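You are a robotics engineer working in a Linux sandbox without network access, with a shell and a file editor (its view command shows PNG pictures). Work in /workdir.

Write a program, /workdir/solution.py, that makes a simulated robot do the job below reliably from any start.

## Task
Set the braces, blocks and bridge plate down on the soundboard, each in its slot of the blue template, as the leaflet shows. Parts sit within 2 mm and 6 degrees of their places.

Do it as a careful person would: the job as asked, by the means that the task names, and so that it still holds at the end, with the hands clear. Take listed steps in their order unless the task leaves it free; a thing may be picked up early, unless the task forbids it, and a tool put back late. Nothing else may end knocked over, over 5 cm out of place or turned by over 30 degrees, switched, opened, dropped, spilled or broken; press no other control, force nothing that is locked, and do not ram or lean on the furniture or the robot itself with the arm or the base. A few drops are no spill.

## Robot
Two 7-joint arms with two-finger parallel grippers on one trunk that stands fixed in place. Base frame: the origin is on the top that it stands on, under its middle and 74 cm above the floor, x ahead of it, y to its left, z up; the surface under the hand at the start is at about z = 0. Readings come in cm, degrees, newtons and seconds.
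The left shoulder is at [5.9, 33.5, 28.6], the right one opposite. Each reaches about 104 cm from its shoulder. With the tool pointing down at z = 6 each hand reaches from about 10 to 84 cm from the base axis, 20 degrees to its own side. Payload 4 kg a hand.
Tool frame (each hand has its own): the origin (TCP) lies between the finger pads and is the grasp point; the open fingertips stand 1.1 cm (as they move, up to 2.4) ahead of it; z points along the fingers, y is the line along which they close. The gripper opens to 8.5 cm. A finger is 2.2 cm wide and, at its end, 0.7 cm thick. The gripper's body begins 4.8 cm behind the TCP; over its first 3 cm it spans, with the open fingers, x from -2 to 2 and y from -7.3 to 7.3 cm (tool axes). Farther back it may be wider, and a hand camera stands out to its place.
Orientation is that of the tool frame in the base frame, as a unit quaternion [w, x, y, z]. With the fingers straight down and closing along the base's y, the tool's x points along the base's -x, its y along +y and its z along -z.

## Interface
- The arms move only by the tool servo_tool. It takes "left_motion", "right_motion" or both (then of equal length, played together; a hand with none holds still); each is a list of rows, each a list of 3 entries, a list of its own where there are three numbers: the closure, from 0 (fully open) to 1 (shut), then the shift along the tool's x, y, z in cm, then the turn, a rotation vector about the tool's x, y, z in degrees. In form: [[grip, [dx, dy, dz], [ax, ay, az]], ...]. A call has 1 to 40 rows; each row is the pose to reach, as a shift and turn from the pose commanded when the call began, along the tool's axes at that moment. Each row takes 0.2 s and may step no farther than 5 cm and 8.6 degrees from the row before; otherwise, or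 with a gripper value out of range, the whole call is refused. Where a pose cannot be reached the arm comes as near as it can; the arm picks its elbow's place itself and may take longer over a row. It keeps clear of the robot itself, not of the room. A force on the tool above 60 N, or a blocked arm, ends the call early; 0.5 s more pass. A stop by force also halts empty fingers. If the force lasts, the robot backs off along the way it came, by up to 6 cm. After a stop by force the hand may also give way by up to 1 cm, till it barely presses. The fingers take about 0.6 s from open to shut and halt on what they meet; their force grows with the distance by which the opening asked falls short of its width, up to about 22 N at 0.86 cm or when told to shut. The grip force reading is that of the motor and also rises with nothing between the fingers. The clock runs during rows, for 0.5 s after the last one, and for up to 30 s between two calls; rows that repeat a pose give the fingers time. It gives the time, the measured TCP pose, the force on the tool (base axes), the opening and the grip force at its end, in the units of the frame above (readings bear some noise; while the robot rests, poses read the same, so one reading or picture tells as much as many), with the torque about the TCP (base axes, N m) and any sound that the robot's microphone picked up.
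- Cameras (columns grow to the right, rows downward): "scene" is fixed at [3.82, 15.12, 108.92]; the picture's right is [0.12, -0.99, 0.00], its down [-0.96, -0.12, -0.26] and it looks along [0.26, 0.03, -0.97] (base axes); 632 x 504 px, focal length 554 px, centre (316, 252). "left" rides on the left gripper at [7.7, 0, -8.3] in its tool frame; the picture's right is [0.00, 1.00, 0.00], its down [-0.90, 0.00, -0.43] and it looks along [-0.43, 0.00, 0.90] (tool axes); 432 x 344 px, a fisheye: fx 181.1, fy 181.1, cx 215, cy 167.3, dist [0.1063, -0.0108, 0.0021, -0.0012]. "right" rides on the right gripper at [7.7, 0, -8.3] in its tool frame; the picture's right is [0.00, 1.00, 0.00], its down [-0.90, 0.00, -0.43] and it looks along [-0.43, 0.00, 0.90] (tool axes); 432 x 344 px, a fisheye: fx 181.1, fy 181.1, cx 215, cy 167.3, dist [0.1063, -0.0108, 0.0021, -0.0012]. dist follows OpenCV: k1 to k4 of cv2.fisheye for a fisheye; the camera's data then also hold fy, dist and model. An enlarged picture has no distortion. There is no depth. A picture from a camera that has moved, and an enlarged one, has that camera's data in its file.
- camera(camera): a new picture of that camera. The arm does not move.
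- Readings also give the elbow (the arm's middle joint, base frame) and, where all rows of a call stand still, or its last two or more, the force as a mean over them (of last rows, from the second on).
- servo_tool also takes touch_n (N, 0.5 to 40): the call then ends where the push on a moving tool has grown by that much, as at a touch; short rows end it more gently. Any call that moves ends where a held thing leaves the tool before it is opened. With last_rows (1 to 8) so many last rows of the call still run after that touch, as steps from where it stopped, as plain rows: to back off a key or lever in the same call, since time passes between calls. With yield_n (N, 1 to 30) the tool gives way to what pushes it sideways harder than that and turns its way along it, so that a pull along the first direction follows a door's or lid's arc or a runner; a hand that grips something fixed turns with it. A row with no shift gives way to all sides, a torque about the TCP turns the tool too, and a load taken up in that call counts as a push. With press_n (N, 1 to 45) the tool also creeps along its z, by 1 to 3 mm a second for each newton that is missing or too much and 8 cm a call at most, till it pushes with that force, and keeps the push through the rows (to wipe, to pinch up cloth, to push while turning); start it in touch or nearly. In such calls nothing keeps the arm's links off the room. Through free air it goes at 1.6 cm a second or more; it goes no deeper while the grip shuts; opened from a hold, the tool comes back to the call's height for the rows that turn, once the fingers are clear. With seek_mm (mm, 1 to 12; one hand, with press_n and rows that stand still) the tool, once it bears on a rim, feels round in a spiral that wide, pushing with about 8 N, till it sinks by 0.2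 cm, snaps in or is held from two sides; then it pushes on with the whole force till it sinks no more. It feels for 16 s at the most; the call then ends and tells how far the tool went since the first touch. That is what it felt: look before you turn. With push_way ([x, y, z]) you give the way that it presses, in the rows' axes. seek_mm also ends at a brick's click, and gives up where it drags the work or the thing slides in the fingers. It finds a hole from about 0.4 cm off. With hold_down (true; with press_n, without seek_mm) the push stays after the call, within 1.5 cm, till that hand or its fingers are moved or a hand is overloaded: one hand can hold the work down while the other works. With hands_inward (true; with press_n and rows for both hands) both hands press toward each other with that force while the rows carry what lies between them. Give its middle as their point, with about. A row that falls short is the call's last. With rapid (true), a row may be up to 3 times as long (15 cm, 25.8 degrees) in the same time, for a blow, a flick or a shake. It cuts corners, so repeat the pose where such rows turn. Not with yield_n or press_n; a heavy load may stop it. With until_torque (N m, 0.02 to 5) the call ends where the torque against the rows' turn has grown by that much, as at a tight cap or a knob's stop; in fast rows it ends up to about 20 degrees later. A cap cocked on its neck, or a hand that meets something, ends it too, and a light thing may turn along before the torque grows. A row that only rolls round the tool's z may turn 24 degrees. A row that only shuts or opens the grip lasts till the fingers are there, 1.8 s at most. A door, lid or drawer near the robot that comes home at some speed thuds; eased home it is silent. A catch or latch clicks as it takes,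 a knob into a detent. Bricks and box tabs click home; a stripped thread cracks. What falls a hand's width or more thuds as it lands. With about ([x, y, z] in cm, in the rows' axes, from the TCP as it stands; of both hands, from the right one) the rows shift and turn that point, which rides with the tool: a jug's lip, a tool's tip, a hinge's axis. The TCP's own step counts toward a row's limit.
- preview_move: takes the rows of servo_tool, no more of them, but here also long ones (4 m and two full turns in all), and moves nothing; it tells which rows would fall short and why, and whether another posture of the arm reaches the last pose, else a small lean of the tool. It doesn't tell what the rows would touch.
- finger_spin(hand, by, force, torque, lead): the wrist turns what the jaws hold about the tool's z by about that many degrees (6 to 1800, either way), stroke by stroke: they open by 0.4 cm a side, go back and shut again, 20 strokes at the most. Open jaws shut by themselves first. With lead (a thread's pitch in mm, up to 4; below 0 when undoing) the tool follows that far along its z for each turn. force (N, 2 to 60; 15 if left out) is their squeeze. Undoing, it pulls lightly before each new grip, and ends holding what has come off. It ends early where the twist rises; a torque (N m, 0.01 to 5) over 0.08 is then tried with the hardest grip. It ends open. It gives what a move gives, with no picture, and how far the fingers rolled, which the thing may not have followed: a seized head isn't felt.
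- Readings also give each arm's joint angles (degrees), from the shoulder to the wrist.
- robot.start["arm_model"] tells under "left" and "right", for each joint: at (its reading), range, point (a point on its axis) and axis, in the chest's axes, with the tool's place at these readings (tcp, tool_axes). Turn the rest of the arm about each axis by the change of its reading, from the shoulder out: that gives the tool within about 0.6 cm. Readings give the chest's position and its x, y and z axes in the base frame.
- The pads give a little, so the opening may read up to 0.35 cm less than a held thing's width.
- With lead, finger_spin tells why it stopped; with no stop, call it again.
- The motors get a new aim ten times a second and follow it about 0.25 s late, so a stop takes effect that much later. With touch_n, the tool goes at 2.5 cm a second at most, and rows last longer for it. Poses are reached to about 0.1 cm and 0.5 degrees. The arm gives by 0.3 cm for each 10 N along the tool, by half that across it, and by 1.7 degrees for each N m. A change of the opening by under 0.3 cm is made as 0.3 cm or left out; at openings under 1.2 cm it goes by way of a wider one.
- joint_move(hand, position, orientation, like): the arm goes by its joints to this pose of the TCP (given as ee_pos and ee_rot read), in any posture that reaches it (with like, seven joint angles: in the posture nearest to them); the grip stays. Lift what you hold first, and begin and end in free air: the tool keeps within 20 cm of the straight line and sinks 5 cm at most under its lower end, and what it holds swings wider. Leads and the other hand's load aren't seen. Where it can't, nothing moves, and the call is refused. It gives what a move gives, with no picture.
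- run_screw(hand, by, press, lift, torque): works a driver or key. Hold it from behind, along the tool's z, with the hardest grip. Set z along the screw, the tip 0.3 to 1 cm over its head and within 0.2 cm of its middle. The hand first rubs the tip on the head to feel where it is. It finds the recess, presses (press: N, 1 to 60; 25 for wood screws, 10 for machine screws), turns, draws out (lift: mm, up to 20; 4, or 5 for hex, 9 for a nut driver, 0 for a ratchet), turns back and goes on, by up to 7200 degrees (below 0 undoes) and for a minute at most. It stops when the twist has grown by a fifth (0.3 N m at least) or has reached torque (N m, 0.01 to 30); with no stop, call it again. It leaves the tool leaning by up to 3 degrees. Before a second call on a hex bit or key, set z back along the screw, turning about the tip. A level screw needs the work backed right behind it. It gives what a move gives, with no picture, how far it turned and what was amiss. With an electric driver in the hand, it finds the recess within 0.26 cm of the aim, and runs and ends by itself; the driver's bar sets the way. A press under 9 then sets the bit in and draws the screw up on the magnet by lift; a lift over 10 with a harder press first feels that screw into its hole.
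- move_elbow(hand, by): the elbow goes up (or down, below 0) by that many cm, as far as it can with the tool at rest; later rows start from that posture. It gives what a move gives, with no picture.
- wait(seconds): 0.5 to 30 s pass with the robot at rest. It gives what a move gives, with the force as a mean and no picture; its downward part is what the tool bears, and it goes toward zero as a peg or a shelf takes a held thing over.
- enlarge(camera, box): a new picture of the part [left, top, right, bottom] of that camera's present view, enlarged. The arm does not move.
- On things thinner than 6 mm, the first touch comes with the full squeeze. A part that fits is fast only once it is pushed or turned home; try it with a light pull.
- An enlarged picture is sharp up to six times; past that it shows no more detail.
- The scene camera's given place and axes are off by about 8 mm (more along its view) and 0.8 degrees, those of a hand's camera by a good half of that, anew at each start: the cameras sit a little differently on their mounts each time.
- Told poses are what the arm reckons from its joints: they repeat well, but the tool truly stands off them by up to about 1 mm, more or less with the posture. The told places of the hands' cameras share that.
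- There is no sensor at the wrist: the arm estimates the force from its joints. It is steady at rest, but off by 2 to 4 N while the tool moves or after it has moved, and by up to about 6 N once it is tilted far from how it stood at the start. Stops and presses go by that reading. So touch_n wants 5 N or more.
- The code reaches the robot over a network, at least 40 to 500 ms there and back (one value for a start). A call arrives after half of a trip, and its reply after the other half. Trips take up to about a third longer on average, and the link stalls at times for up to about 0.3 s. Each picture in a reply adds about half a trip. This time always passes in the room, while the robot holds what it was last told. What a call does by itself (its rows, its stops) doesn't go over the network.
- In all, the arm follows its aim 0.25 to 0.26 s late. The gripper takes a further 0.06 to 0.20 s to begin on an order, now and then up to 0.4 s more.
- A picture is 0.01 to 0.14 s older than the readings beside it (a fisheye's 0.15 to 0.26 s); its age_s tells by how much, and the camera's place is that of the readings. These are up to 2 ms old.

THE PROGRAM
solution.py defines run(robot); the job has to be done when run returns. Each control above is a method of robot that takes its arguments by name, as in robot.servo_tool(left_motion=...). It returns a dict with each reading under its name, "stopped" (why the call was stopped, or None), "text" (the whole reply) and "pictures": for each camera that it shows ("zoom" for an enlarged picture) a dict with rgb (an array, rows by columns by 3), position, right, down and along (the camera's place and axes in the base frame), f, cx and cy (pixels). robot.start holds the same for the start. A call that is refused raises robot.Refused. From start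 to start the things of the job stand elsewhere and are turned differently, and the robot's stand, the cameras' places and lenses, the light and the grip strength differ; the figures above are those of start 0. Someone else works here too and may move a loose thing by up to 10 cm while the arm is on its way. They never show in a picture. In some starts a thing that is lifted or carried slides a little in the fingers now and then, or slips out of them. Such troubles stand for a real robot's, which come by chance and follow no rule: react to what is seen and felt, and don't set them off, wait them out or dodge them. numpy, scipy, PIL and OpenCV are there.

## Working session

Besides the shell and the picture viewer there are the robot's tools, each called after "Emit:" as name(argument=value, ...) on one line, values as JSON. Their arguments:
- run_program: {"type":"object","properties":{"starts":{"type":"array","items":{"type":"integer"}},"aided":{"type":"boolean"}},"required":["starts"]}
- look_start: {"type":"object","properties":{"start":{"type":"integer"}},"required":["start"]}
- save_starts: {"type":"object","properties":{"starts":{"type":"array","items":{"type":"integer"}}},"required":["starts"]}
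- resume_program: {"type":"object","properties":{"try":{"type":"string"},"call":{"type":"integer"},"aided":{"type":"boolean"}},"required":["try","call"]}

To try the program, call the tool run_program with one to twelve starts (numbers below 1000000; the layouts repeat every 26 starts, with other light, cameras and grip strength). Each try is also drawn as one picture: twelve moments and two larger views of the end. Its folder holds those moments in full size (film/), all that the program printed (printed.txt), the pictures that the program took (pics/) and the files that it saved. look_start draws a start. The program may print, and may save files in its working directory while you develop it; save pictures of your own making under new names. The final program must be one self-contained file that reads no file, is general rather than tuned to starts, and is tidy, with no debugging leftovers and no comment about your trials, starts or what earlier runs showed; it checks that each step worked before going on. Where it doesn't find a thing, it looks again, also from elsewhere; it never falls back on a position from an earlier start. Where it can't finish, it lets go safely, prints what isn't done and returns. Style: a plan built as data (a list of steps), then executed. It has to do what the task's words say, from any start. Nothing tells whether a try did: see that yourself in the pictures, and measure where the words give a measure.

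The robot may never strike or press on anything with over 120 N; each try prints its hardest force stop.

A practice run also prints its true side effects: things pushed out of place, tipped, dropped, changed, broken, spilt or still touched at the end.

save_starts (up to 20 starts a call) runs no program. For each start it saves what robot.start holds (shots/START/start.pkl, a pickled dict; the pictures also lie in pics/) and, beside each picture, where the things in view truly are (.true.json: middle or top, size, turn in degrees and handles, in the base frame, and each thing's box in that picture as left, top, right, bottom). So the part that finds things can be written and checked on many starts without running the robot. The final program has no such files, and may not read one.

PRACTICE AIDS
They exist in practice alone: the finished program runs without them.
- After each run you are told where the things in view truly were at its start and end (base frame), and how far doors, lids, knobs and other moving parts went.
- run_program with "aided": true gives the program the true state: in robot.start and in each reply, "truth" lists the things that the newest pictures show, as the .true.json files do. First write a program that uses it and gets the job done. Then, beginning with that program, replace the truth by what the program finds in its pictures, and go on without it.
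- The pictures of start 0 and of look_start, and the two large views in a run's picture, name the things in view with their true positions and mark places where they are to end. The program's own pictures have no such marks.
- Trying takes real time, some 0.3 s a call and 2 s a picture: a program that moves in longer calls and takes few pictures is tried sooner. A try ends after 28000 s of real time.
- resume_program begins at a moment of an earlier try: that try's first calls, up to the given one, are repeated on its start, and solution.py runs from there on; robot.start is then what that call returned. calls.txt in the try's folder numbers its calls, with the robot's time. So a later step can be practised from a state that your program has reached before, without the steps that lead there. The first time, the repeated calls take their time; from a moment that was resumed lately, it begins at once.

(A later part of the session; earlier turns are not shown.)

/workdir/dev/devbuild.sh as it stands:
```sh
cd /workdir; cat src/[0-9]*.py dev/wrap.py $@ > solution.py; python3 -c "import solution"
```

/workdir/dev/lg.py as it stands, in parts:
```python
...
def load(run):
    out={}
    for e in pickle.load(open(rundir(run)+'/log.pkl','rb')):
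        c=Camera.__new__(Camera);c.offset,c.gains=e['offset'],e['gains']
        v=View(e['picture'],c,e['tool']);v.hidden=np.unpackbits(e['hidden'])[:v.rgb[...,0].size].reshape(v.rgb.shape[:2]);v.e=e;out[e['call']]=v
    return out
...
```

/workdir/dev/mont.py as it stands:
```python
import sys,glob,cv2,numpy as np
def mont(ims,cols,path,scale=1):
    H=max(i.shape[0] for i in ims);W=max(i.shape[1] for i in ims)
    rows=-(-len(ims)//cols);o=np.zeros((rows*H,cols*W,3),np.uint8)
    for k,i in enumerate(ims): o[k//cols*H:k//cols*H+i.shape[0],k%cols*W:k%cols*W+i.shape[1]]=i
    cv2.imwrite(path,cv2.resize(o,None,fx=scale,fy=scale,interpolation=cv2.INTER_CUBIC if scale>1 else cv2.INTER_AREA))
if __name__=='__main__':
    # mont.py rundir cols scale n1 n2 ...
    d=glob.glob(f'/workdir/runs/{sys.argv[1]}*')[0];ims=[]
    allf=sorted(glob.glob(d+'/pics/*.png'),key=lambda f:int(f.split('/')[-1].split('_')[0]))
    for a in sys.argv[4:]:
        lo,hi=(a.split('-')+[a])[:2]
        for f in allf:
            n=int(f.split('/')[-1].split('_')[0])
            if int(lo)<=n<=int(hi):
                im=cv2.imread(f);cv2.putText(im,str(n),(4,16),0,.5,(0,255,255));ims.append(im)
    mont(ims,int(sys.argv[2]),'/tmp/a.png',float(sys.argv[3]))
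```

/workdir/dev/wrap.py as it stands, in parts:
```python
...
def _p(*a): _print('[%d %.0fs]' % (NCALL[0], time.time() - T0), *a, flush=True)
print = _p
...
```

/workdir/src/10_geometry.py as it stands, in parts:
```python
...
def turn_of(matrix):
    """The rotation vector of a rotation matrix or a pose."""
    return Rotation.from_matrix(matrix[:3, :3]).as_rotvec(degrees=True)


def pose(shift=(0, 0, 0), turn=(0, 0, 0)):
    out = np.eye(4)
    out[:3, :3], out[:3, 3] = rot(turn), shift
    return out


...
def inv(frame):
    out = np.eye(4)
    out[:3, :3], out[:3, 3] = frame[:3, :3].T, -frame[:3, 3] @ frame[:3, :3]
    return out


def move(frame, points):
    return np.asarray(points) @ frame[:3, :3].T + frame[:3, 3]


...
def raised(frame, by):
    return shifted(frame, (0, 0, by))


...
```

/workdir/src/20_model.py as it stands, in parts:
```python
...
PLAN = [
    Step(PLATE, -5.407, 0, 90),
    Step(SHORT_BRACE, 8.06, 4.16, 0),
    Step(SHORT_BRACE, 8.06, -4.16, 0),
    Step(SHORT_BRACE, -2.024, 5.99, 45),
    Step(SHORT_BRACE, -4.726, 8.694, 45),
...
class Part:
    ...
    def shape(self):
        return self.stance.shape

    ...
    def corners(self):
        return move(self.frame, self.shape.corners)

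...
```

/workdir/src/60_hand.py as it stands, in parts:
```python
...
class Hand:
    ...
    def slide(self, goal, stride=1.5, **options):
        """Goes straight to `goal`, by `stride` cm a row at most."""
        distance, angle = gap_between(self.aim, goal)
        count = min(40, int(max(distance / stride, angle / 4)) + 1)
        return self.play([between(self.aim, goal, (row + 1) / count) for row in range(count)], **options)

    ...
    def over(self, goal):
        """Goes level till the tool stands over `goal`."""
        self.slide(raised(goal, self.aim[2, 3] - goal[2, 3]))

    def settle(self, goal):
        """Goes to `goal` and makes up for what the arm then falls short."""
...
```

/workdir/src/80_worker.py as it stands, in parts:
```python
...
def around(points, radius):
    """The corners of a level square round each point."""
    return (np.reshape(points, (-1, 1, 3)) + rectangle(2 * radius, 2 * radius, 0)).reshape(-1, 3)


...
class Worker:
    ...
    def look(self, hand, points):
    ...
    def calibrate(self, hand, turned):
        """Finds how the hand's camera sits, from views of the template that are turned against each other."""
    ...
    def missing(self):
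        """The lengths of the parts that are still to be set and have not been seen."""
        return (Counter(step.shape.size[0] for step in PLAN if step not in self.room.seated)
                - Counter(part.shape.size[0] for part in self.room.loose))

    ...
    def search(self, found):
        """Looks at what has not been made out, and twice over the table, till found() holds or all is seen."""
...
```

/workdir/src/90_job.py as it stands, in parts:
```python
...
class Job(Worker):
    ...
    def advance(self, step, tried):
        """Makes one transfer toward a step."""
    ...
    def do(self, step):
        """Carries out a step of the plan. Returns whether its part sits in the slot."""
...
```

```bash
cd /workdir; cat > dev/s.sh <<'E'
# short log: dev/s.sh RUN [from] [to] [width]
awk -v a=${2:-0} -v b=${3:-99999} '{c=substr($1,2)+0} c>=a&&c<=b' /workdir/runs/$1/printed.txt | grep -v "again \[\|took\|the force on the tool changed\|template \[\|^ *$\|held \[\|insert True\|examined\|calibrated.*True\|\] take\|STEP\|seated? \[np.True_\]\|seated? \[np.True_, np.True_\]\|   near\|notch \[" | sed 's/servo_tool//; s/STOP stopped in row//; s/; the commanded pose.*//; s/np\.//g; s/{.press_n.*hand)/SEEK/' | cut -c1-${4:-125}
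E
cat > dev/l.sh <<'E'
# long log: dev/l.sh RUN from to [width]
awk -v a=$2 -v b=$3 '{c=substr($1,2)+0} c>=a&&c<=b' /workdir/runs/$1/printed.txt | grep -v "^ *$\|template \[" | sed 's/servo_tool//; s/STOP stopped in row//; s/; the commanded pose.*//; s/np\.//g; s/: the force on the tool changed.*//' | cut -c1-${4:-130}
E
for s in 2 15 6 7 8 9; do echo == $s $(grep -c examined runs/017_start$s/printed.txt); sh dev/s.sh 017_start$s | head -50; done
```

```text
== 2 14
[103 64s]    seated? [None]
[277 182s] set down short brace [14. 51.  0.] 60.0
[344 241s] set down short brace [14. 51.  0.] 0.0
[373 259s] REFUSED joint_move it found no way there; nothing moved left [-86.06   9.39  31.39 139.25  62.35   8.27 -50.72] fr
[383 267s] REFUSED joint_move it found no way there; nothing moved left [  -8.51   43.76   30.    138.37  -26.61   60.97 -158
[383 267s] REFUSED joint_move it found no way there; nothing moved left [  -8.51   43.76   30.    138.37  -26.61   60.97 -158
[383 267s] Trouble: there is no free way for the short brace.
[383 267s] set down short brace [14. 48.  0.] -60.0
[421 297s]    template None
[437 305s]    seated? [None]
[437 305s]    seated? []
[480 325s]    seated? [True_, False_]
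[486 330s]    seated? [False_, False_]
[489 331s] Trouble: the wide cross brace does not sit in its slot.
[517 346s] set down wide cross brace [ 8. 51.  0.] 30.0
[527 352s] Trouble: the wide cross brace is not where it was.
[555 365s]    held None
[573 373s]    seated? [True_, False_]
[579 377s]    seated? [True_, False_]
[582 379s] Trouble: the wide cross brace does not sit in its slot.
[603 391s] set down wide cross brace [-7. 12.  0.] 60.0
[654 419s]    seated? [False_, False_]
[663 424s] Trouble: the wide cross brace does not sit in its slot.
[683 435s] set down wide cross brace [ 8. 51.  0.] 30.0
[728 463s]      SEEK: it sank and bears again, or is held from two sides; the comm
[735 467s]    seated? [False_, False_]
[741 470s]    seated? [True_, False_]
[744 471s] Trouble: the wide cross brace does not sit in its slot.
[762 480s] set down wide cross brace [ 8. 51.  0.] 30.0
[812 507s]    seated? [True_, False_]
[818 512s]    seated? [False_, False_]
[821 514s] Trouble: the wide cross brace does not sit in its slot.
[841 524s] set down wide cross brace [-7. 21.  0.] 150.0
[860 537s] Trouble: the wide cross brace is not where it was.
[864 540s] Not done: wide cross brace, slim cross brace, long tone bar, short tone bar, transverse bar, tail block, neck bloc
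[864 540s] end
== 15 13
[104 62s]    seated? [None]
[337 227s] Trouble: the wide cross brace is not where it was.
[360 241s] set down wide cross brace [35. 30.  0.] 0.0
[396 263s]      {'press_n': 6, 'seek_mm': 2} STOP None
[437 297s]      {'press_n': 6, 'seek_mm': 2} STOP None
[438 306s]      {'press_n': 6, 'seek_mm': 2} STOP None
[438 306s]    insert False [ 0.4 -0.1 -2.4] mm [-0.27 -0.23 -0.98] deg dz 2.4 [-1.9  1.7  7.1]
[454 326s]      {'press_n': 6, 'seek_mm': 2} STOP None
[455 334s]      {'press_n': 6, 'seek_mm': 2} STOP None
[462 337s]    seated? [True_, False_]
[467 340s]    seated? [True_, False_]
[470 341s] Trouble: the slim cross brace does not sit in its slot.
[488 349s] set down slim cross brace [ 17. -12.   0.] 90.0
[609 421s]      {'press_n': 6, 'seek_mm': 2} STOP None
[671 445s]      {}  5 (left hand): the held thing left the tool
[671 445s] Trouble: the tail block slipped out of the fingers.
[674 446s]    discovered tail block [46.84 19.98  0.  ] 82.4 0.69
[746 484s]      SEEK: it sank and bears again, or is held from two sides; the com
[747 491s]      {'press_n': 6, 'seek_mm': 2} STOP None
[747 491s]    insert False [ 2.   0.7 -1.5] mm [ 0.25 -1.71  1.06] deg dz 2.2 [1.7 1.9 2.7]
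[760 504s]      {'press_n': 6, 'seek_mm': 2} STOP None
[768 508s] All parts sit in their slots.
[768 508s] end
== 6 4
[79 49s]    seated? [None]
[381 224s]      SEEK: it sank and bears again, or is held from two sides; the comm
[527 287s]    template None
[543 292s]    seated? [False_]
[546 294s]    template None
[546 294s]    seated? [None]
[549 295s]    discovered tail block [35.67  4.57  1.85] -179.8 0.76
[549 295s] Trouble: the tail block does not sit in its slot.
[564 302s] set down tail block [35. 12.  0.] 0.0
[643 336s] All parts sit in their slots.
[643 336s] end
== 7 6
[77 46s]    seated? [None]
[172 95s]     joint_move {'hand': 'left'} STOP stopped (left hand): the held thing left the tool
[172 95s] Trouble: the short brace slipped out of the fingers.
[178 99s]    discovered short brace [44.7  -4.16  1.85] 108.0 0.97
[232 125s] set down short brace [44. 12.  0.] 0.0
[330 180s]      {}  4 (right hand): the held thing left the tool
[330 180s] Trouble: the short brace slipped out of the fingers.
[338 187s]    discovered short brace [22.56 37.    0.  ] 130.6 0.78
[457 264s]      {'press_n': 6, 'seek_mm': 2} STOP None
[458 272s]      {'press_n': 6, 'seek_mm': 2} STOP None
[458 272s]    insert False [ 0.1 -0.5 -2.5] mm [ 0.18 -0.28  0.52] deg dz 2.5 [-0.5  5.4  8.1]
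[474 293s]      {'press_n': 6, 'seek_mm': 2} STOP None
[475 301s]      {'press_n': 6, 'seek_mm': 2} STOP None
[475 301s]    insert False [ 2.1  0.6 -4.5] mm [ 0.48 -0.14 -0.31] deg dz 4.4 [1.7 0.4 7.1]
[491 316s]      SEEK: it sank and bears again, or is held from two sides; the comm
[492 324s]      {'press_n': 6, 'seek_mm': 2} STOP None
[492 324s]    insert False [ 3.3 -1.1 -1.7] mm [-0.48 -0.17  0.97] deg dz 1.6 [-3.4  3.7  5.7]
[493 324s] Trouble: the slim cross brace does not go into its slot.
[494 325s] set down slim cross brace [17. -9.  0.] 90.0
[535 362s]      {'press_n': 6, 'seek_mm': 2} STOP None
[536 370s]      {'press_n': 6, 'seek_mm': 2} STOP None
[536 370s]    insert False [-3.5 -0.2 -4.7] mm [-0.01  1.24  1.82] deg dz 4.7 [ 1.7 -0.5  7.8]
[552 390s]      {'press_n': 6, 'seek_mm': 2} STOP None
[553 398s]      {'press_n': 6, 'seek_mm': 2} STOP None
[553 398s]    insert False [ -0.6   3.4 -10.3] mm [-0.57 -0.11 -2.95] deg dz 10.3 [4.5 1.5 6.3]
[569 419s]      {'press_n': 6, 'seek_mm': 2} STOP None
[570 429s]      {'press_n': 6, 'seek_mm': 2} STOP None
[570 429s]    insert False [ -3.5  -0.3 -10.4] mm [-0.44 -0.43  0.85] deg dz 10.4 [ 3.7 -0.4  6.8]
[571 429s] Trouble: the slim cross brace does not go into its slot.
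[572 430s] set down slim cross brace [17. -9.  0.] 90.0
[573 433s]     joint_move {'hand': 'left'} STOP stopped (left hand): the held thing left the tool
[573 433s] Trouble: the slim cross brace slipped out of the fingers.
[576 434s]    discovered wide cross brace [18.91 -9.85  0.  ] 101.3 0.95
[613 466s]      {'press_n': 6, 'seek_mm': 2} STOP None
[614 476s]      {'press_n': 6, 'seek_mm': 2} STOP None
[614 476s]    insert False [-2.6  1.1 -9.8] mm [ 0.06  0.15 -0.78] deg dz 9.8 [1.2 0.  5.6]
[630 500s]      {'press_n': 6, 'seek_mm': 2} STOP None
[631 509s]      {'press_n': 6, 'seek_mm': 2} STOP None
[631 509s]    insert False [-2.5  1.4 -9. ] mm [ 0.24 -0.27  0.16] deg dz 9.0 [-1.8  4.3  6. ]
[647 529s]      {'press_n': 6, 'seek_mm': 2} STOP None
[648 538s]      {'press_n': 6, 'seek_mm': 2} STOP None
[648 538s]    insert False [-2.7 -0.9 -9.3] mm [-0.11 -0.04  1.04] deg dz 9.3 [ 3.2 -0.4  4.6]
[649 538s] Trouble: the slim cross brace does not go into its slot.
[650 539s] set down slim cross brace [17. -9.  0.] 90.0
[691 578s]      {'press_n': 6, 'seek_mm': 2} STOP None
[692 587s]      {'press_n': 6, 'seek_mm': 2} STOP None
[692 587s]    insert False [-1.3  0.8 -9.7] mm [-0.42 -0.17  2.14] deg dz 9.7 [-2.2  4.6  8.8]
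[708 607s]      {'press_n': 6, 'seek_mm': 2} STOP None
[709 616s]      {'press_n': 6, 'seek_mm': 2} STOP None
[709 616s]    insert False [ 1.4  1.5 -8.9] mm [-0.15  0.07 -0.43] deg dz 8.9 [3.3 2.6 4.8]
== 8 10
[98 57s]    seated? [None]
[247 140s] REFUSED joint_move it found no way there; nothing moved right [78.47 69.17  0.   27.48 -9.8  76.19 54.44] from [66
[247 140s] REFUSED joint_move it found no way there; nothing moved right [78.47 69.17  0.   27.48 -9.8  76.19 54.44] from [66
[250 146s] REFUSED joint_move it found no way there; nothing moved right [  78.47   69.13    0.     27.57   -9.8    76.13 -12
[252 147s] REFUSED joint_move it found no way there; nothing moved right [  78.47   69.13    0.     27.57   -9.8    76.13 -12
[272 157s] set down short brace [29. 21.  0.] 0.0
[336 202s] set down short brace [41. 24.  0.] 0.0
[514 299s] set down short tone bar [35. 33.  0.] 0.0
[559 319s] Trouble: the transverse bar does not look as it did.
[562 321s]    discovered transverse bar [33.71 27.82  0.  ] -166.4 0.84
[618 343s] REFUSED joint_move it found no way there; nothing moved right [ 69.81  60.85  40.1   42.38 -39.2   80.16 -83.6 ] f
[676 365s] All parts sit in their slots.
[676 365s] end
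== 9 3
[78 46s]    seated? [None]
[222 134s] REFUSED joint_move it found no way there; nothing moved right [  80.25   54.25    0.     58.5     0.01   67.25 -11
[224 135s] REFUSED joint_move it found no way there; nothing moved right [  80.25   54.25    0.     58.5     0.01   67.25 -11
[243 152s] set down short brace [17. -3.  0.] 30.0
[304 206s] set down short brace [23. 12.  0.] 30.0
[423 277s]      {'press_n': 6, 'seek_mm': 2} STOP None
[424 286s]      {'press_n': 6, 'seek_mm': 2} STOP None
[424 286s]    insert False [-0.8 -0.5 -3.7] mm [ 0.12  0.4  -0.38] deg dz 3.8 [0.  0.4 6.6]
[440 308s]      {'press_n': 6, 'seek_mm': 2} STOP None
[441 315s]      {'press_n': 6, 'seek_mm': 2} STOP None
[441 315s]    insert False [ 0.8 -1.1 -2.8] mm [-0.88 -0.5  -0.75] deg dz 2.8 [1.7 5.2 6.4]
[457 336s]      {'press_n': 6, 'seek_mm': 2} STOP None
[458 343s]      {'press_n': 6, 'seek_mm': 2} STOP None
[458 343s]    insert False [ 2.8  0.4 -2.5] mm [ 0.29 -0.89  0.51] deg dz 2.4 [1.  1.9 6.1]
[459 344s] Trouble: the slim cross brace does not go into its slot.
[460 345s] set down slim cross brace [17. -9.  0.] 90.0
[501 380s]      {'press_n': 6, 'seek_mm': 2} STOP None
[502 387s]      {'press_n': 6, 'seek_mm': 2} STOP None
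[502 387s]    insert False [-1.9  0.2 -2.8] mm [-0.59 -0.37 -0.66] deg dz 2.8 [ 0.1 -1.6  4.8]
[518 408s]      {'press_n': 6, 'seek_mm': 2} STOP None
[519 414s]      SEEK: it sank and bears again, or is held from two sides; the comm
[519 414s]    insert False [-0.8 -1.6 -5. ] mm [-1.2   0.5   1.19] deg dz 5.0 [ 0.9 -3.2  0.5]
[540 429s]    seated? [False_, False_]
[546 432s]    seated? [False_, True_]
[549 433s] Trouble: the slim cross brace does not sit in its slot.
[567 440s] set down slim cross brace [17. -9.  0.] 90.0
[611 478s]      SEEK: it sank and bears again, or is held from two sides; the comm
[721 522s]      SEEK: it sank and bears again, or is held from two sides; the comm
[806 560s] All parts sit in their slots.
[806 560s] end
```

```bash
cd /workdir; sh dev/l.sh 017_start15 575 625; sh dev/l.sh 017_start6 505 549; sh dev/l.sh 017_start2 440 486; timeout 100 python3 dev/lg.py 017_start15 4 0.55 600-620 && cp /tmp/a.png /tmp/b.png;  timeout 100 python3 dev/lg.py 017_start6 5 0.55 525-549 && cp /tmp/a.png /tmp/c.png; timeout 100 python3 dev/lg.py 017_start2 5 0.55 462-486; python3 -c "
import cv2,numpy as np
I=[cv2.imread('/tmp/%s.png'%n) for n in 'bca'];w=max(i.shape[1] for i in I)
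cv2.imwrite('/tmp/a.png',np.vstack([np.pad(i,((0,0),(0,w-i.shape[1]),(0,0))) for i in I]))"
```

```text
[575 399s]    seated? [True_, True_]
[575 399s] STEP 10 short tone bar 4
[580 403s] take short tone bar [11.87 21.54  0.  ] -179.2 right cost 0.0 lean [0. 0.] x -0.0 open 2.0
[582 403s]    again [11.  -1.4  0. ] mm [0.   0.   0.43] deg
[586 405s]    again [0.  0.2 0. ] mm [ 0.   0.  -1.1] deg
[596 408s]    took w=0.59
[601 411s]    held [-0.2  0.3  0.1] mm [0.  0.  0.2] deg
[607 414s]      {'touch_n': 5}  5 (right hand)
[609 421s]      {'press_n': 6, 'seek_mm': 2} STOP None
[609 421s]    insert True [0.5 0.1 0.9] mm [ 0.14 -1.37  0.68] deg dz -0.9 [-3.1 -2.1  5.2]
[614 423s]    seated? [True_]
[614 423s] STEP 11 transverse bar 3
[619 426s] take transverse bar [37.21 23.95  0.  ] -153.6 left cost 0.0 lean [0. 0.] x -0.0 open 2.3
[621 427s]    again [ 0.2 -1.2  0. ] mm [0.  0.  0.5] deg
[625 428s]    again [ 0.1 -0.2  0. ] mm [ 0.    0.   -0.45] deg
[506 278s]    again [-1.1 -0.2  0. ] mm [ 0.    0.   -0.31] deg
[510 280s]    again [-0.1 -0.2  0. ] mm [0.   0.   0.47] deg
[520 283s]    took w=1.40
[527 287s]    template None
[531 288s]    held [-0.7 -0.4 -0. ] mm [-0.  -0.  -0.1] deg
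[537 290s]      {'touch_n': 5}  4 (left hand)
[538 291s]    insert True [ 0.  -0.1 -0.1] mm [ 0.07  0.15 -0.17] deg dz 0.1 [ 0.8 -0.2 -1.7]
[543 292s]    seated? [False_]
[546 294s]    template None
[546 294s]    seated? [None]
[549 295s]    discovered tail block [35.67  4.57  1.85] -179.8 0.76
[549 295s]    examined [35.65  4.59] 2 []
[549 295s] Trouble: the tail block does not sit in its slot.
[441 307s]    again [ 2.  -0.2  0. ] mm [0.   0.   0.07] deg
[441 307s] notch ['wide cross brace [24.59 62.03  0.  ] 0.2']
[443 308s] take wide cross brace [24.59 62.03  0.  ] 0.2 left cost 2.2 lean [-22.   0.] x 0.3 open 1.9
[445 309s]    again [1.1 0.3 0. ] mm [0.   0.   0.18] deg
[449 311s]    again [ 0.5 -0.6  0. ] mm [ 0.    0.   -0.19] deg
[459 314s]    took w=0.93
[466 319s]    held [-15.6  -0.7   0.2] mm [0.   2.02 0.06] deg
[472 321s]      {'touch_n': 5}  5 (left hand)
[472 321s]    insert True [ 0.5 -1.  -0.2] mm [-0.31 -0.02 -0.24] deg dz 0.4 [-0.1 -0.4 -0.5]
[480 325s]    seated? [True_, False_]
[486 330s]    seated? [False_, False_]
```

View /tmp/a.png

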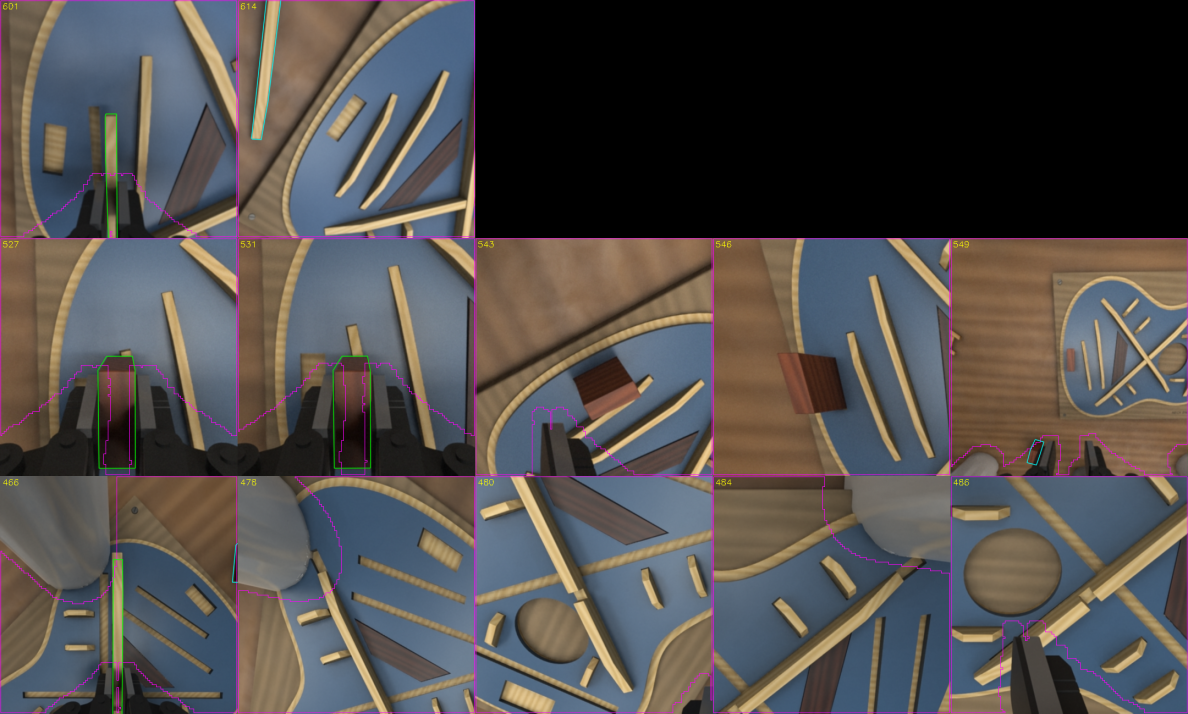

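```bash
cd /workdir; sh dev/l.sh 017_start15 635 665; sh dev/l.sh 017_start15 715 768;  timeout 100 python3 dev/lg.py 017_start15 4 0.6 640-660 735-768
```

```text
[635 431s]    took w=0.88
[640 434s]    held [0.5 0.2 0.1] mm [0.   0.   0.16] deg
[646 436s]      {'touch_n': 5}  5 (left hand)
[646 436s]    insert True [ 0.7  0.3 -0.3] mm [ 0.23 -0.23 -0.18] deg dz 0.3 [ 0.4 -0.8  2.1]
[653 439s]    seated? [True_, True_]
[653 439s] STEP 12 tail block 2
[655 440s] take tail block [46.8  19.83  0.  ] 83.3 left cost 0.0 lean [-0.  0.] x 0.0 open 2.8
[657 440s]    again [0.9 0.1 0. ] mm [ 0.    0.   -0.95] deg
[661 442s]    again [0.3 0.3 0. ] mm [0.   0.   0.32] deg
[715 465s] take neck block [20.63 46.5   0.  ] -85.3 right cost 2.2 lean [-22.   0.] x 0.2 open 4.0
[717 466s]    again [1.1 1.3 0. ] mm [ 0.    0.   -0.04] deg
[721 468s]    again [-0.2 -0.2  0. ] mm [ 0.    0.   -0.04] deg
[731 471s]    took w=2.59
[738 477s]    held [-0.4 -0.2 -0. ] mm [ 0.    0.   -0.09] deg
[744 479s]      {'touch_n': 5}  3 (right hand)
[745 480s]      {'touch_n': 7}  5 (right hand)
[746 484s]      {'press_n': 6, 'seek_mm': 2}  1 (right hand): it sank and bears again, or is held from two sides; the com
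[747 491s]      {'press_n': 6, 'seek_mm': 2} STOP None
[747 491s]    insert False [ 2.   0.7 -1.5] mm [ 0.25 -1.71  1.06] deg dz 2.2 [1.7 1.9 2.7]
[752 494s]    held [ 0.6  0.1 -0. ] mm [-0.    0.   -0.09] deg
[758 496s]      {'touch_n': 5}  3 (right hand)
[759 497s]      {'touch_n': 7}  5 (right hand)
[760 504s]      {'press_n': 6, 'seek_mm': 2} STOP None
[760 504s]    insert True [ 0.5  0.5 -1.2] mm [ 0.83  0.38 -0.84] deg dz 1.3 [-4.3  2.8  5.9]
[766 507s]    seated? [True_]
[768 508s] All parts sit in their slots.
[768 508s] end
```

View /tmp/a.png

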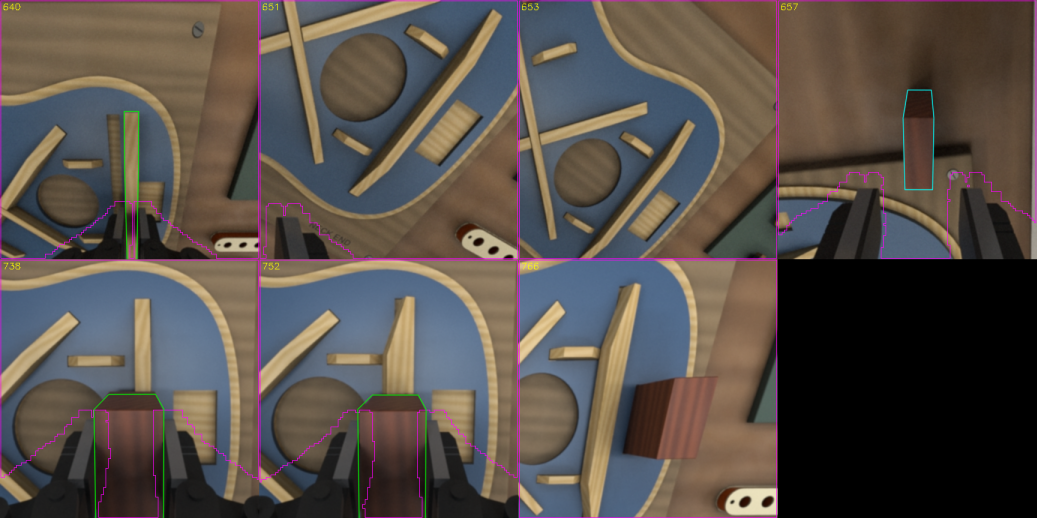

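```bash
cd /workdir; cat > dev/ins.py <<'E'
import re,sys,glob
for d in sys.argv[1:]:
  for f in sorted(glob.glob(f'/workdir/runs/{d}*/printed.txt')):
    out=[];cur=''
    for l in open(f):
        if m:=re.search(r'take (\w+) (\w+).*lean \[ *(\S+)',l): out.append(cur);cur=f'{m[1][:2]}{m[2][:1]}/{float(m[3]):.0f}'
        if m:=re.search(r'held \[ *(\S+) +(\S+) +(\S+) *\] mm \[ *(\S+) +(\S+) +(\S+?) *\]',l): cur+=f' x{float(m[1]):.1f}'+(f't{float(m[5]):.0f}' if abs(float(m[5]))>.5 else '')
        if m:=re.search(r"touch_n': 5.*row (\d+)",l): cur+=f' r{m[1]}'
        if 'seek_mm' in l: cur+='S'
        if m:=re.search(r'dz (\S+)',l): cur+=f' z{m[1]}'
    print(f.split('/')[-2],' | '.join(o[:46] for o in out+[cur] if ' ' in o))
E
python3 dev/ins.py 016_start3 017_start15 017_start7 017_start8 017_start9 017_start6 | cut -c1-620
```

```text
016_start3 brp/-0 x0.5 r5 z-1.4 | shb/0 x-1.6 r5 z1.4 | shb/-0 x0.2 r5 z-0.4 | shb/0 x-0.6 r5 z-0.0 | shb/0 x-0.6 r5 z-0.1 | shb/42 x0.1 r5 z-0.1 | shb/-0 r9 | shb/0 x-1.0 r5 z-0.4 | wic/0 x0.7 r5 z0.4 | slc/-0 x-1.6 r8SS z1.4 | lot/-0 x0.3 r5 z0.3 | sht/32 x-0.3 r5 z-0.2 | trb/0 x0.5 r5 z0.2 | tab/-12 x0.0 r5 z-0.1 | neb/12 x0.3 r5 z-0.0
017_start15 brp/-0 x1.0 z-1.4 | shb/22 x0.4 r5 z-0.1 | shb/42 x0.5 r5 z0.1 | shb/-0 x0.1 r5 z-0.4 | shb/-0 x-0.1 r5 z-0.1 | shb/-52 x0.5 r5 z-0.5 | shb/32 x0.6 r5 z-0.1 | wic/0 r10 | wic/0 x0.7 r4S z0.8 | slc/0 x0.1 r3SS z2.4 x0.3t2 r3SS z1.4 | slc/0 r10 | slc/-0 x-1.3 r3 z0.0 | lot/-0 x-0.8 r5 z1.2 | sht/0 x-0.2 r5S z-0.9 | trb/0 x0.5 r5 z0.3 | tab/-0 x-0.6 r5 z-0.1 | neb/-22 x-0.4 r3SS z2.2 x0.6 r3S z1.3
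017_start7 brp/-0 x1.0 r5 z-1.0 | shb/-0 x1.1 z0.0 | shb/12 x-0.1 r5 z0.0 | shb/0 x-0.5 r5 z0.3 | shb/0 r9 | shb/-0 x0.4 r5 z-0.3 | shb/0 x-0.7 r5 z-0.2 | shb/0 x0.0 r5 z0.2 | wic/-0 x-1.3 r5 z0.2 | slc/-0 x-1.2t-2 r3SS z2.5 x2.4 r3SS z4.4 x1.2  | slc/0 x0.9 r3SS z4.7 x0.7 r3SS z10.3 x3.4 r3SS | slc/0 x0.7 r3SS z9.8 x1.6 r3SS z9.0 x2.4 r3SS  | slc/-0 x-0.4 r3SS z9.7 x12.9 r3SS z8.9 x4.0t-2 | slc/-0 x5.5 r3SS z9.4 x7.6t-2 r3SS z7.3 x3.6t- | slc/0 x0.3 r3SS z9.4 x3.3 r3SS z8.2 x-0.1 r3SS | slc/0 x0.5 r3SS z8.5 x2.8 r3SS z8.5 x-1.1 r3SS | slc/0 r9 | slc/0 r10 | slc/-0 r10
017_start8 brp/-0 x1.1 r5 z-1.4 | shb/-0 x-0.0 r5 z-0.2 | shb/22 x0.2 r5 z0.0 | shb/-0 x0.1 r5 z0.0 | shb/12 x0.1 r5 z0.1 | shb/-0 r9 | shb/-0 x0.2 r5 z0.1 | shb/-0 r10 | shb/-0 x0.3 r5 z-0.1 | wic/-0 x-0.2 r5 z0.5 | slc/-0 x-0.1 r3 z0.1 | lot/12 x0.1 r5 z-0.1 | sht/0 r10 | sht/0 x-0.3 r5 z0.2 | trb/0 x0.2 r5 z0.3 | tab/0 x0.6 z-0.6 | neb/0 x0.5 r5 z-0.0
017_start9 brp/-0 x0.6 r5 z-0.5 | shb/-0 x0.5 z-0.6 | shb/22 x0.7 r5 z-0.3 | shb/0 x-0.3 r5 z-0.1 | shb/0 x-0.1 r5 z0.1 | shb/0 r9 | shb/-0 x0.3 r5 z0.1 | shb/32 r9 | shb/-0 x0.7 r5 z-0.1 | wic/-0 x-0.1 r5 z0.1 | slc/-0 x-0.8t-2 r3SS z3.8 x1.0 r3SS z2.8 x2.0  | slc/0 x0.5 r3SS z2.8 x0.7 r3SS z5.0 x1.9 r3 z1 | slc/0 r10 | slc/-0 x-0.7t-2 r3S z-0.7 | lot/12 x-0.5 r5 z-0.0 | sht/-0 x0.9 r5 z0.1 | trb/-0 x0.1 r5S z-0.5 | tab/12 x-0.6 r5 z-0.5 | neb/22 x-0.3 r5 z-0.6
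017_start6 brp/-0 x0.7 r5 z-0.9 | shb/0 x-0.9 r5 z0.1 | shb/22 x0.1 r5 z-0.1 | shb/-22 x0.2 r5 z0.2 | shb/0 x-1.0 r5 z1.0 | shb/42 x-0.6 r5 z0.1 | shb/22 x0.2 r5 z-0.2 | wic/-0 x-0.2 r5 z0.4 | slc/-0 x-1.4t-2 r3S z-0.5 | lot/0 x0.1 r5 z-0.5 | sht/0 x-0.3 r5 z-0.0 | trb/-0 x-0.2 r4 z0.4 | tab/22 x-0.7 r4 z0.1 | tab/0 r8 | tab/0 x-0.2 r5 z-0.3 | neb/-22 x0.4 r5 z0.4
```

```bash
cd /workdir; cat > /tmp/x1.py <<'E'

def _run(robot):
    job = Job(robot)
    job.calibrate(job.hands[0], 0)
    job.search(lambda: 23.8 not in job.missing() and len(job.room.loose) > 11)
    job.do(PLAN[7])
    def insert(self, hand, goal):
        hand.over(goal); hand.settle(raised(goal, 1.8))
        for z in (1.8, 1.4, 1.1, 0.8, 0.6, 0.45, 0.3, 0.15, 0):
            hand.slide(raised(goal, z))
            self.look(hand, around(move(goal @ hand.held, hand.load.shape.corners[:4]), 4))
            t = [(t['centre'], t['tilt'], t['foot_top_z']) for t in robot.last['truth'] if 'cross' in t['name']]
            e = inv(raised(goal, z) @ hand.held) @ hand.tool @ hand.held
            _p('D', z, np.round(e[:3, 3] * 10, 1), np.round(turn_of(e), 2), hand.force, t)
        hand.settle(raised(goal, 2.6))
        return False
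    Job.insert = insert
    try: job.advance(PLAN[8], Counter())
    except Trouble: pass
E
sh dev/devbuild.sh /tmp/x1.py
```

```text
(no output)
```

Emit:
run_program(starts=[9,7], aided=true)

```text
start 9: the program ran to its end; ended at 254 s after 207 calls; force stops 0; side effects: br x high is still touched; picture: runs/018_start9/film.png
truly, at the start (base frame, cm): wide cross brace middle [35.7, 27.6, 0.8], turned -3.0 degrees; slim cross brace middle [39.6, 23.7, 0.8], turned 0.0 degrees; transverse bar middle [39.4, 18.9, 0.9], turned 7.0 degrees; long tone bar middle [18.8, 16.9, 0.7], turned 7.0 degrees; short tone bar middle [32.9, 11.5, 0.7], turned -15.0 degrees; short brace middle [16.4, 12.0, 0.7], turned -153.0 degrees; short brace middle [48.5, 12.2, 0.7], turned -102.0 degrees; short brace middle [10.2, 1.7, 0.7], turned -64.0 degrees; short brace middle [41.9, 12.4, 0.7], turned -128.0 degrees; short brace middle [11.7, 23.0, 0.7], turned -70.0 degrees; short brace middle [16.7, 29.2, 0.7], turned 145.0 degrees; neck block middle [30.6, 36.1, 2.5], turned -1.0 degrees; tail block middle [24.0, 21.7, 2.5], turned -104.0 degrees; bridge plate middle [43.3, 34.1, 1.1], turned -96.0 degrees; plate rest middle [43.3, 34.1, 0.4], turned -96.0 degrees; leaflet middle [64.4, 9.2, 13.3], turned -91.0 degrees
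truly, at the end (base frame, cm): wide cross brace middle [34.1, -9.6, 2.2], turned -45.0 degrees; slim cross brace middle [37.4, -9.6, 4.2], turned -135.0 degrees; transverse bar middle [39.4, 18.9, 0.9], turned 7.0 degrees; long tone bar middle [18.8, 16.9, 0.7], turned 7.0 degrees; short tone bar middle [32.9, 11.5, 0.7], turned -15.0 degrees; short brace middle [16.4, 12.0, 0.7], turned -153.0 degrees; short brace middle [48.5, 12.2, 0.7], turned -102.0 degrees; short brace middle [10.2, 1.7, 0.7], turned -64.0 degrees; short brace middle [41.9, 12.4, 0.7], turned -128.0 degrees; short brace middle [11.7, 23.0, 0.7], turned -70.0 degrees; short brace middle [16.7, 29.2, 0.7], turned 145.0 degrees; neck block middle [30.6, 36.1, 2.5], turned -1.0 degrees; tail block middle [24.0, 21.7, 2.5], turned -104.0 degrees; bridge plate middle [43.3, 34.1, 1.1], turned -96.0 degrees; cream coil middle [29.5, -38.2, 0.7], turned -90.0 degrees; black coil middle [23.9, -38.2, 0.7], turned -90.0 degrees

start 7: the program ran to its end; ended at 214 s after 206 calls; force stops 0; side effects: br x high is still touched; picture: runs/018_start7/film.png
truly, at the start (base frame, cm): wide cross brace middle [40.6, 26.2, 0.8], turned 3.0 degrees; slim cross brace middle [41.5, 22.2, 0.8], turned -2.0 degrees; transverse bar middle [42.9, 19.1, 0.9], turned 1.0 degrees; long tone bar middle [46.9, 38.4, 0.7], turned -13.0 degrees; short tone bar middle [31.9, 40.0, 0.7], turned 13.0 degrees; short brace middle [51.1, 16.0, 0.7], turned -13.0 degrees; short brace middle [10.5, 4.1, 0.7], turned 48.0 degrees; short brace middle [38.8, 12.3, 0.7], turned -120.0 degrees; short brace middle [29.9, 17.4, 0.7], turned 143.0 degrees; short brace middle [22.4, 36.9, 0.7], turned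 -48.0 degrees; short brace middle [19.9, 31.9, 0.7], turned -174.0 degrees; neck block middle [21.3, 23.9, 2.5], turned 63.0 degrees; tail block middle [31.0, 31.9, 2.5], turned 54.0 degrees; bridge plate middle [43.2, 32.6, 1.1], turned -84.0 degrees; leaflet middle [64.7, 1.4, 13.3], turned -89.0 degrees; plate rest middle [43.2, 32.6, 0.4], turned -84.0 degrees
truly, at the end (base frame, cm): wide cross brace middle [34.1, -9.5, 2.2], turned -45.0 degrees; slim cross brace middle [37.2, -9.7, 4.2], turned -135.0 degrees; transverse bar middle [42.9, 19.1, 0.9], turned 1.0 degrees; long tone bar middle [46.9, 38.4, 0.7], turned -13.0 degrees; short tone bar middle [31.9, 40.0, 0.7], turned 13.0 degrees; short brace middle [51.1, 16.0, 0.7], turned -13.0 degrees; short brace middle [10.5, 4.1, 0.7], turned 48.0 degrees; short brace middle [38.8, 12.3, 0.7], turned -120.0 degrees; short brace middle [22.4, 36.9, 0.7], turned -48.0 degrees; short brace middle [19.9, 31.9, 0.7], turned -174.0 degrees; neck block middle [21.3, 23.9, 2.5], turned 63.0 degrees; tail block middle [31.0, 31.9, 2.5], turned 54.0 degrees; bridge plate middle [43.2, 32.6, 1.1], turned -84.0 degrees; leaflet middle [64.7, 1.4, 13.3], turned -89.0 degrees; cream coil middle [29.5, -38.2, 0.7], turned -90.0 degrees; black coil middle [23.9, -38.2, 0.7], turned -90.0 degrees
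```

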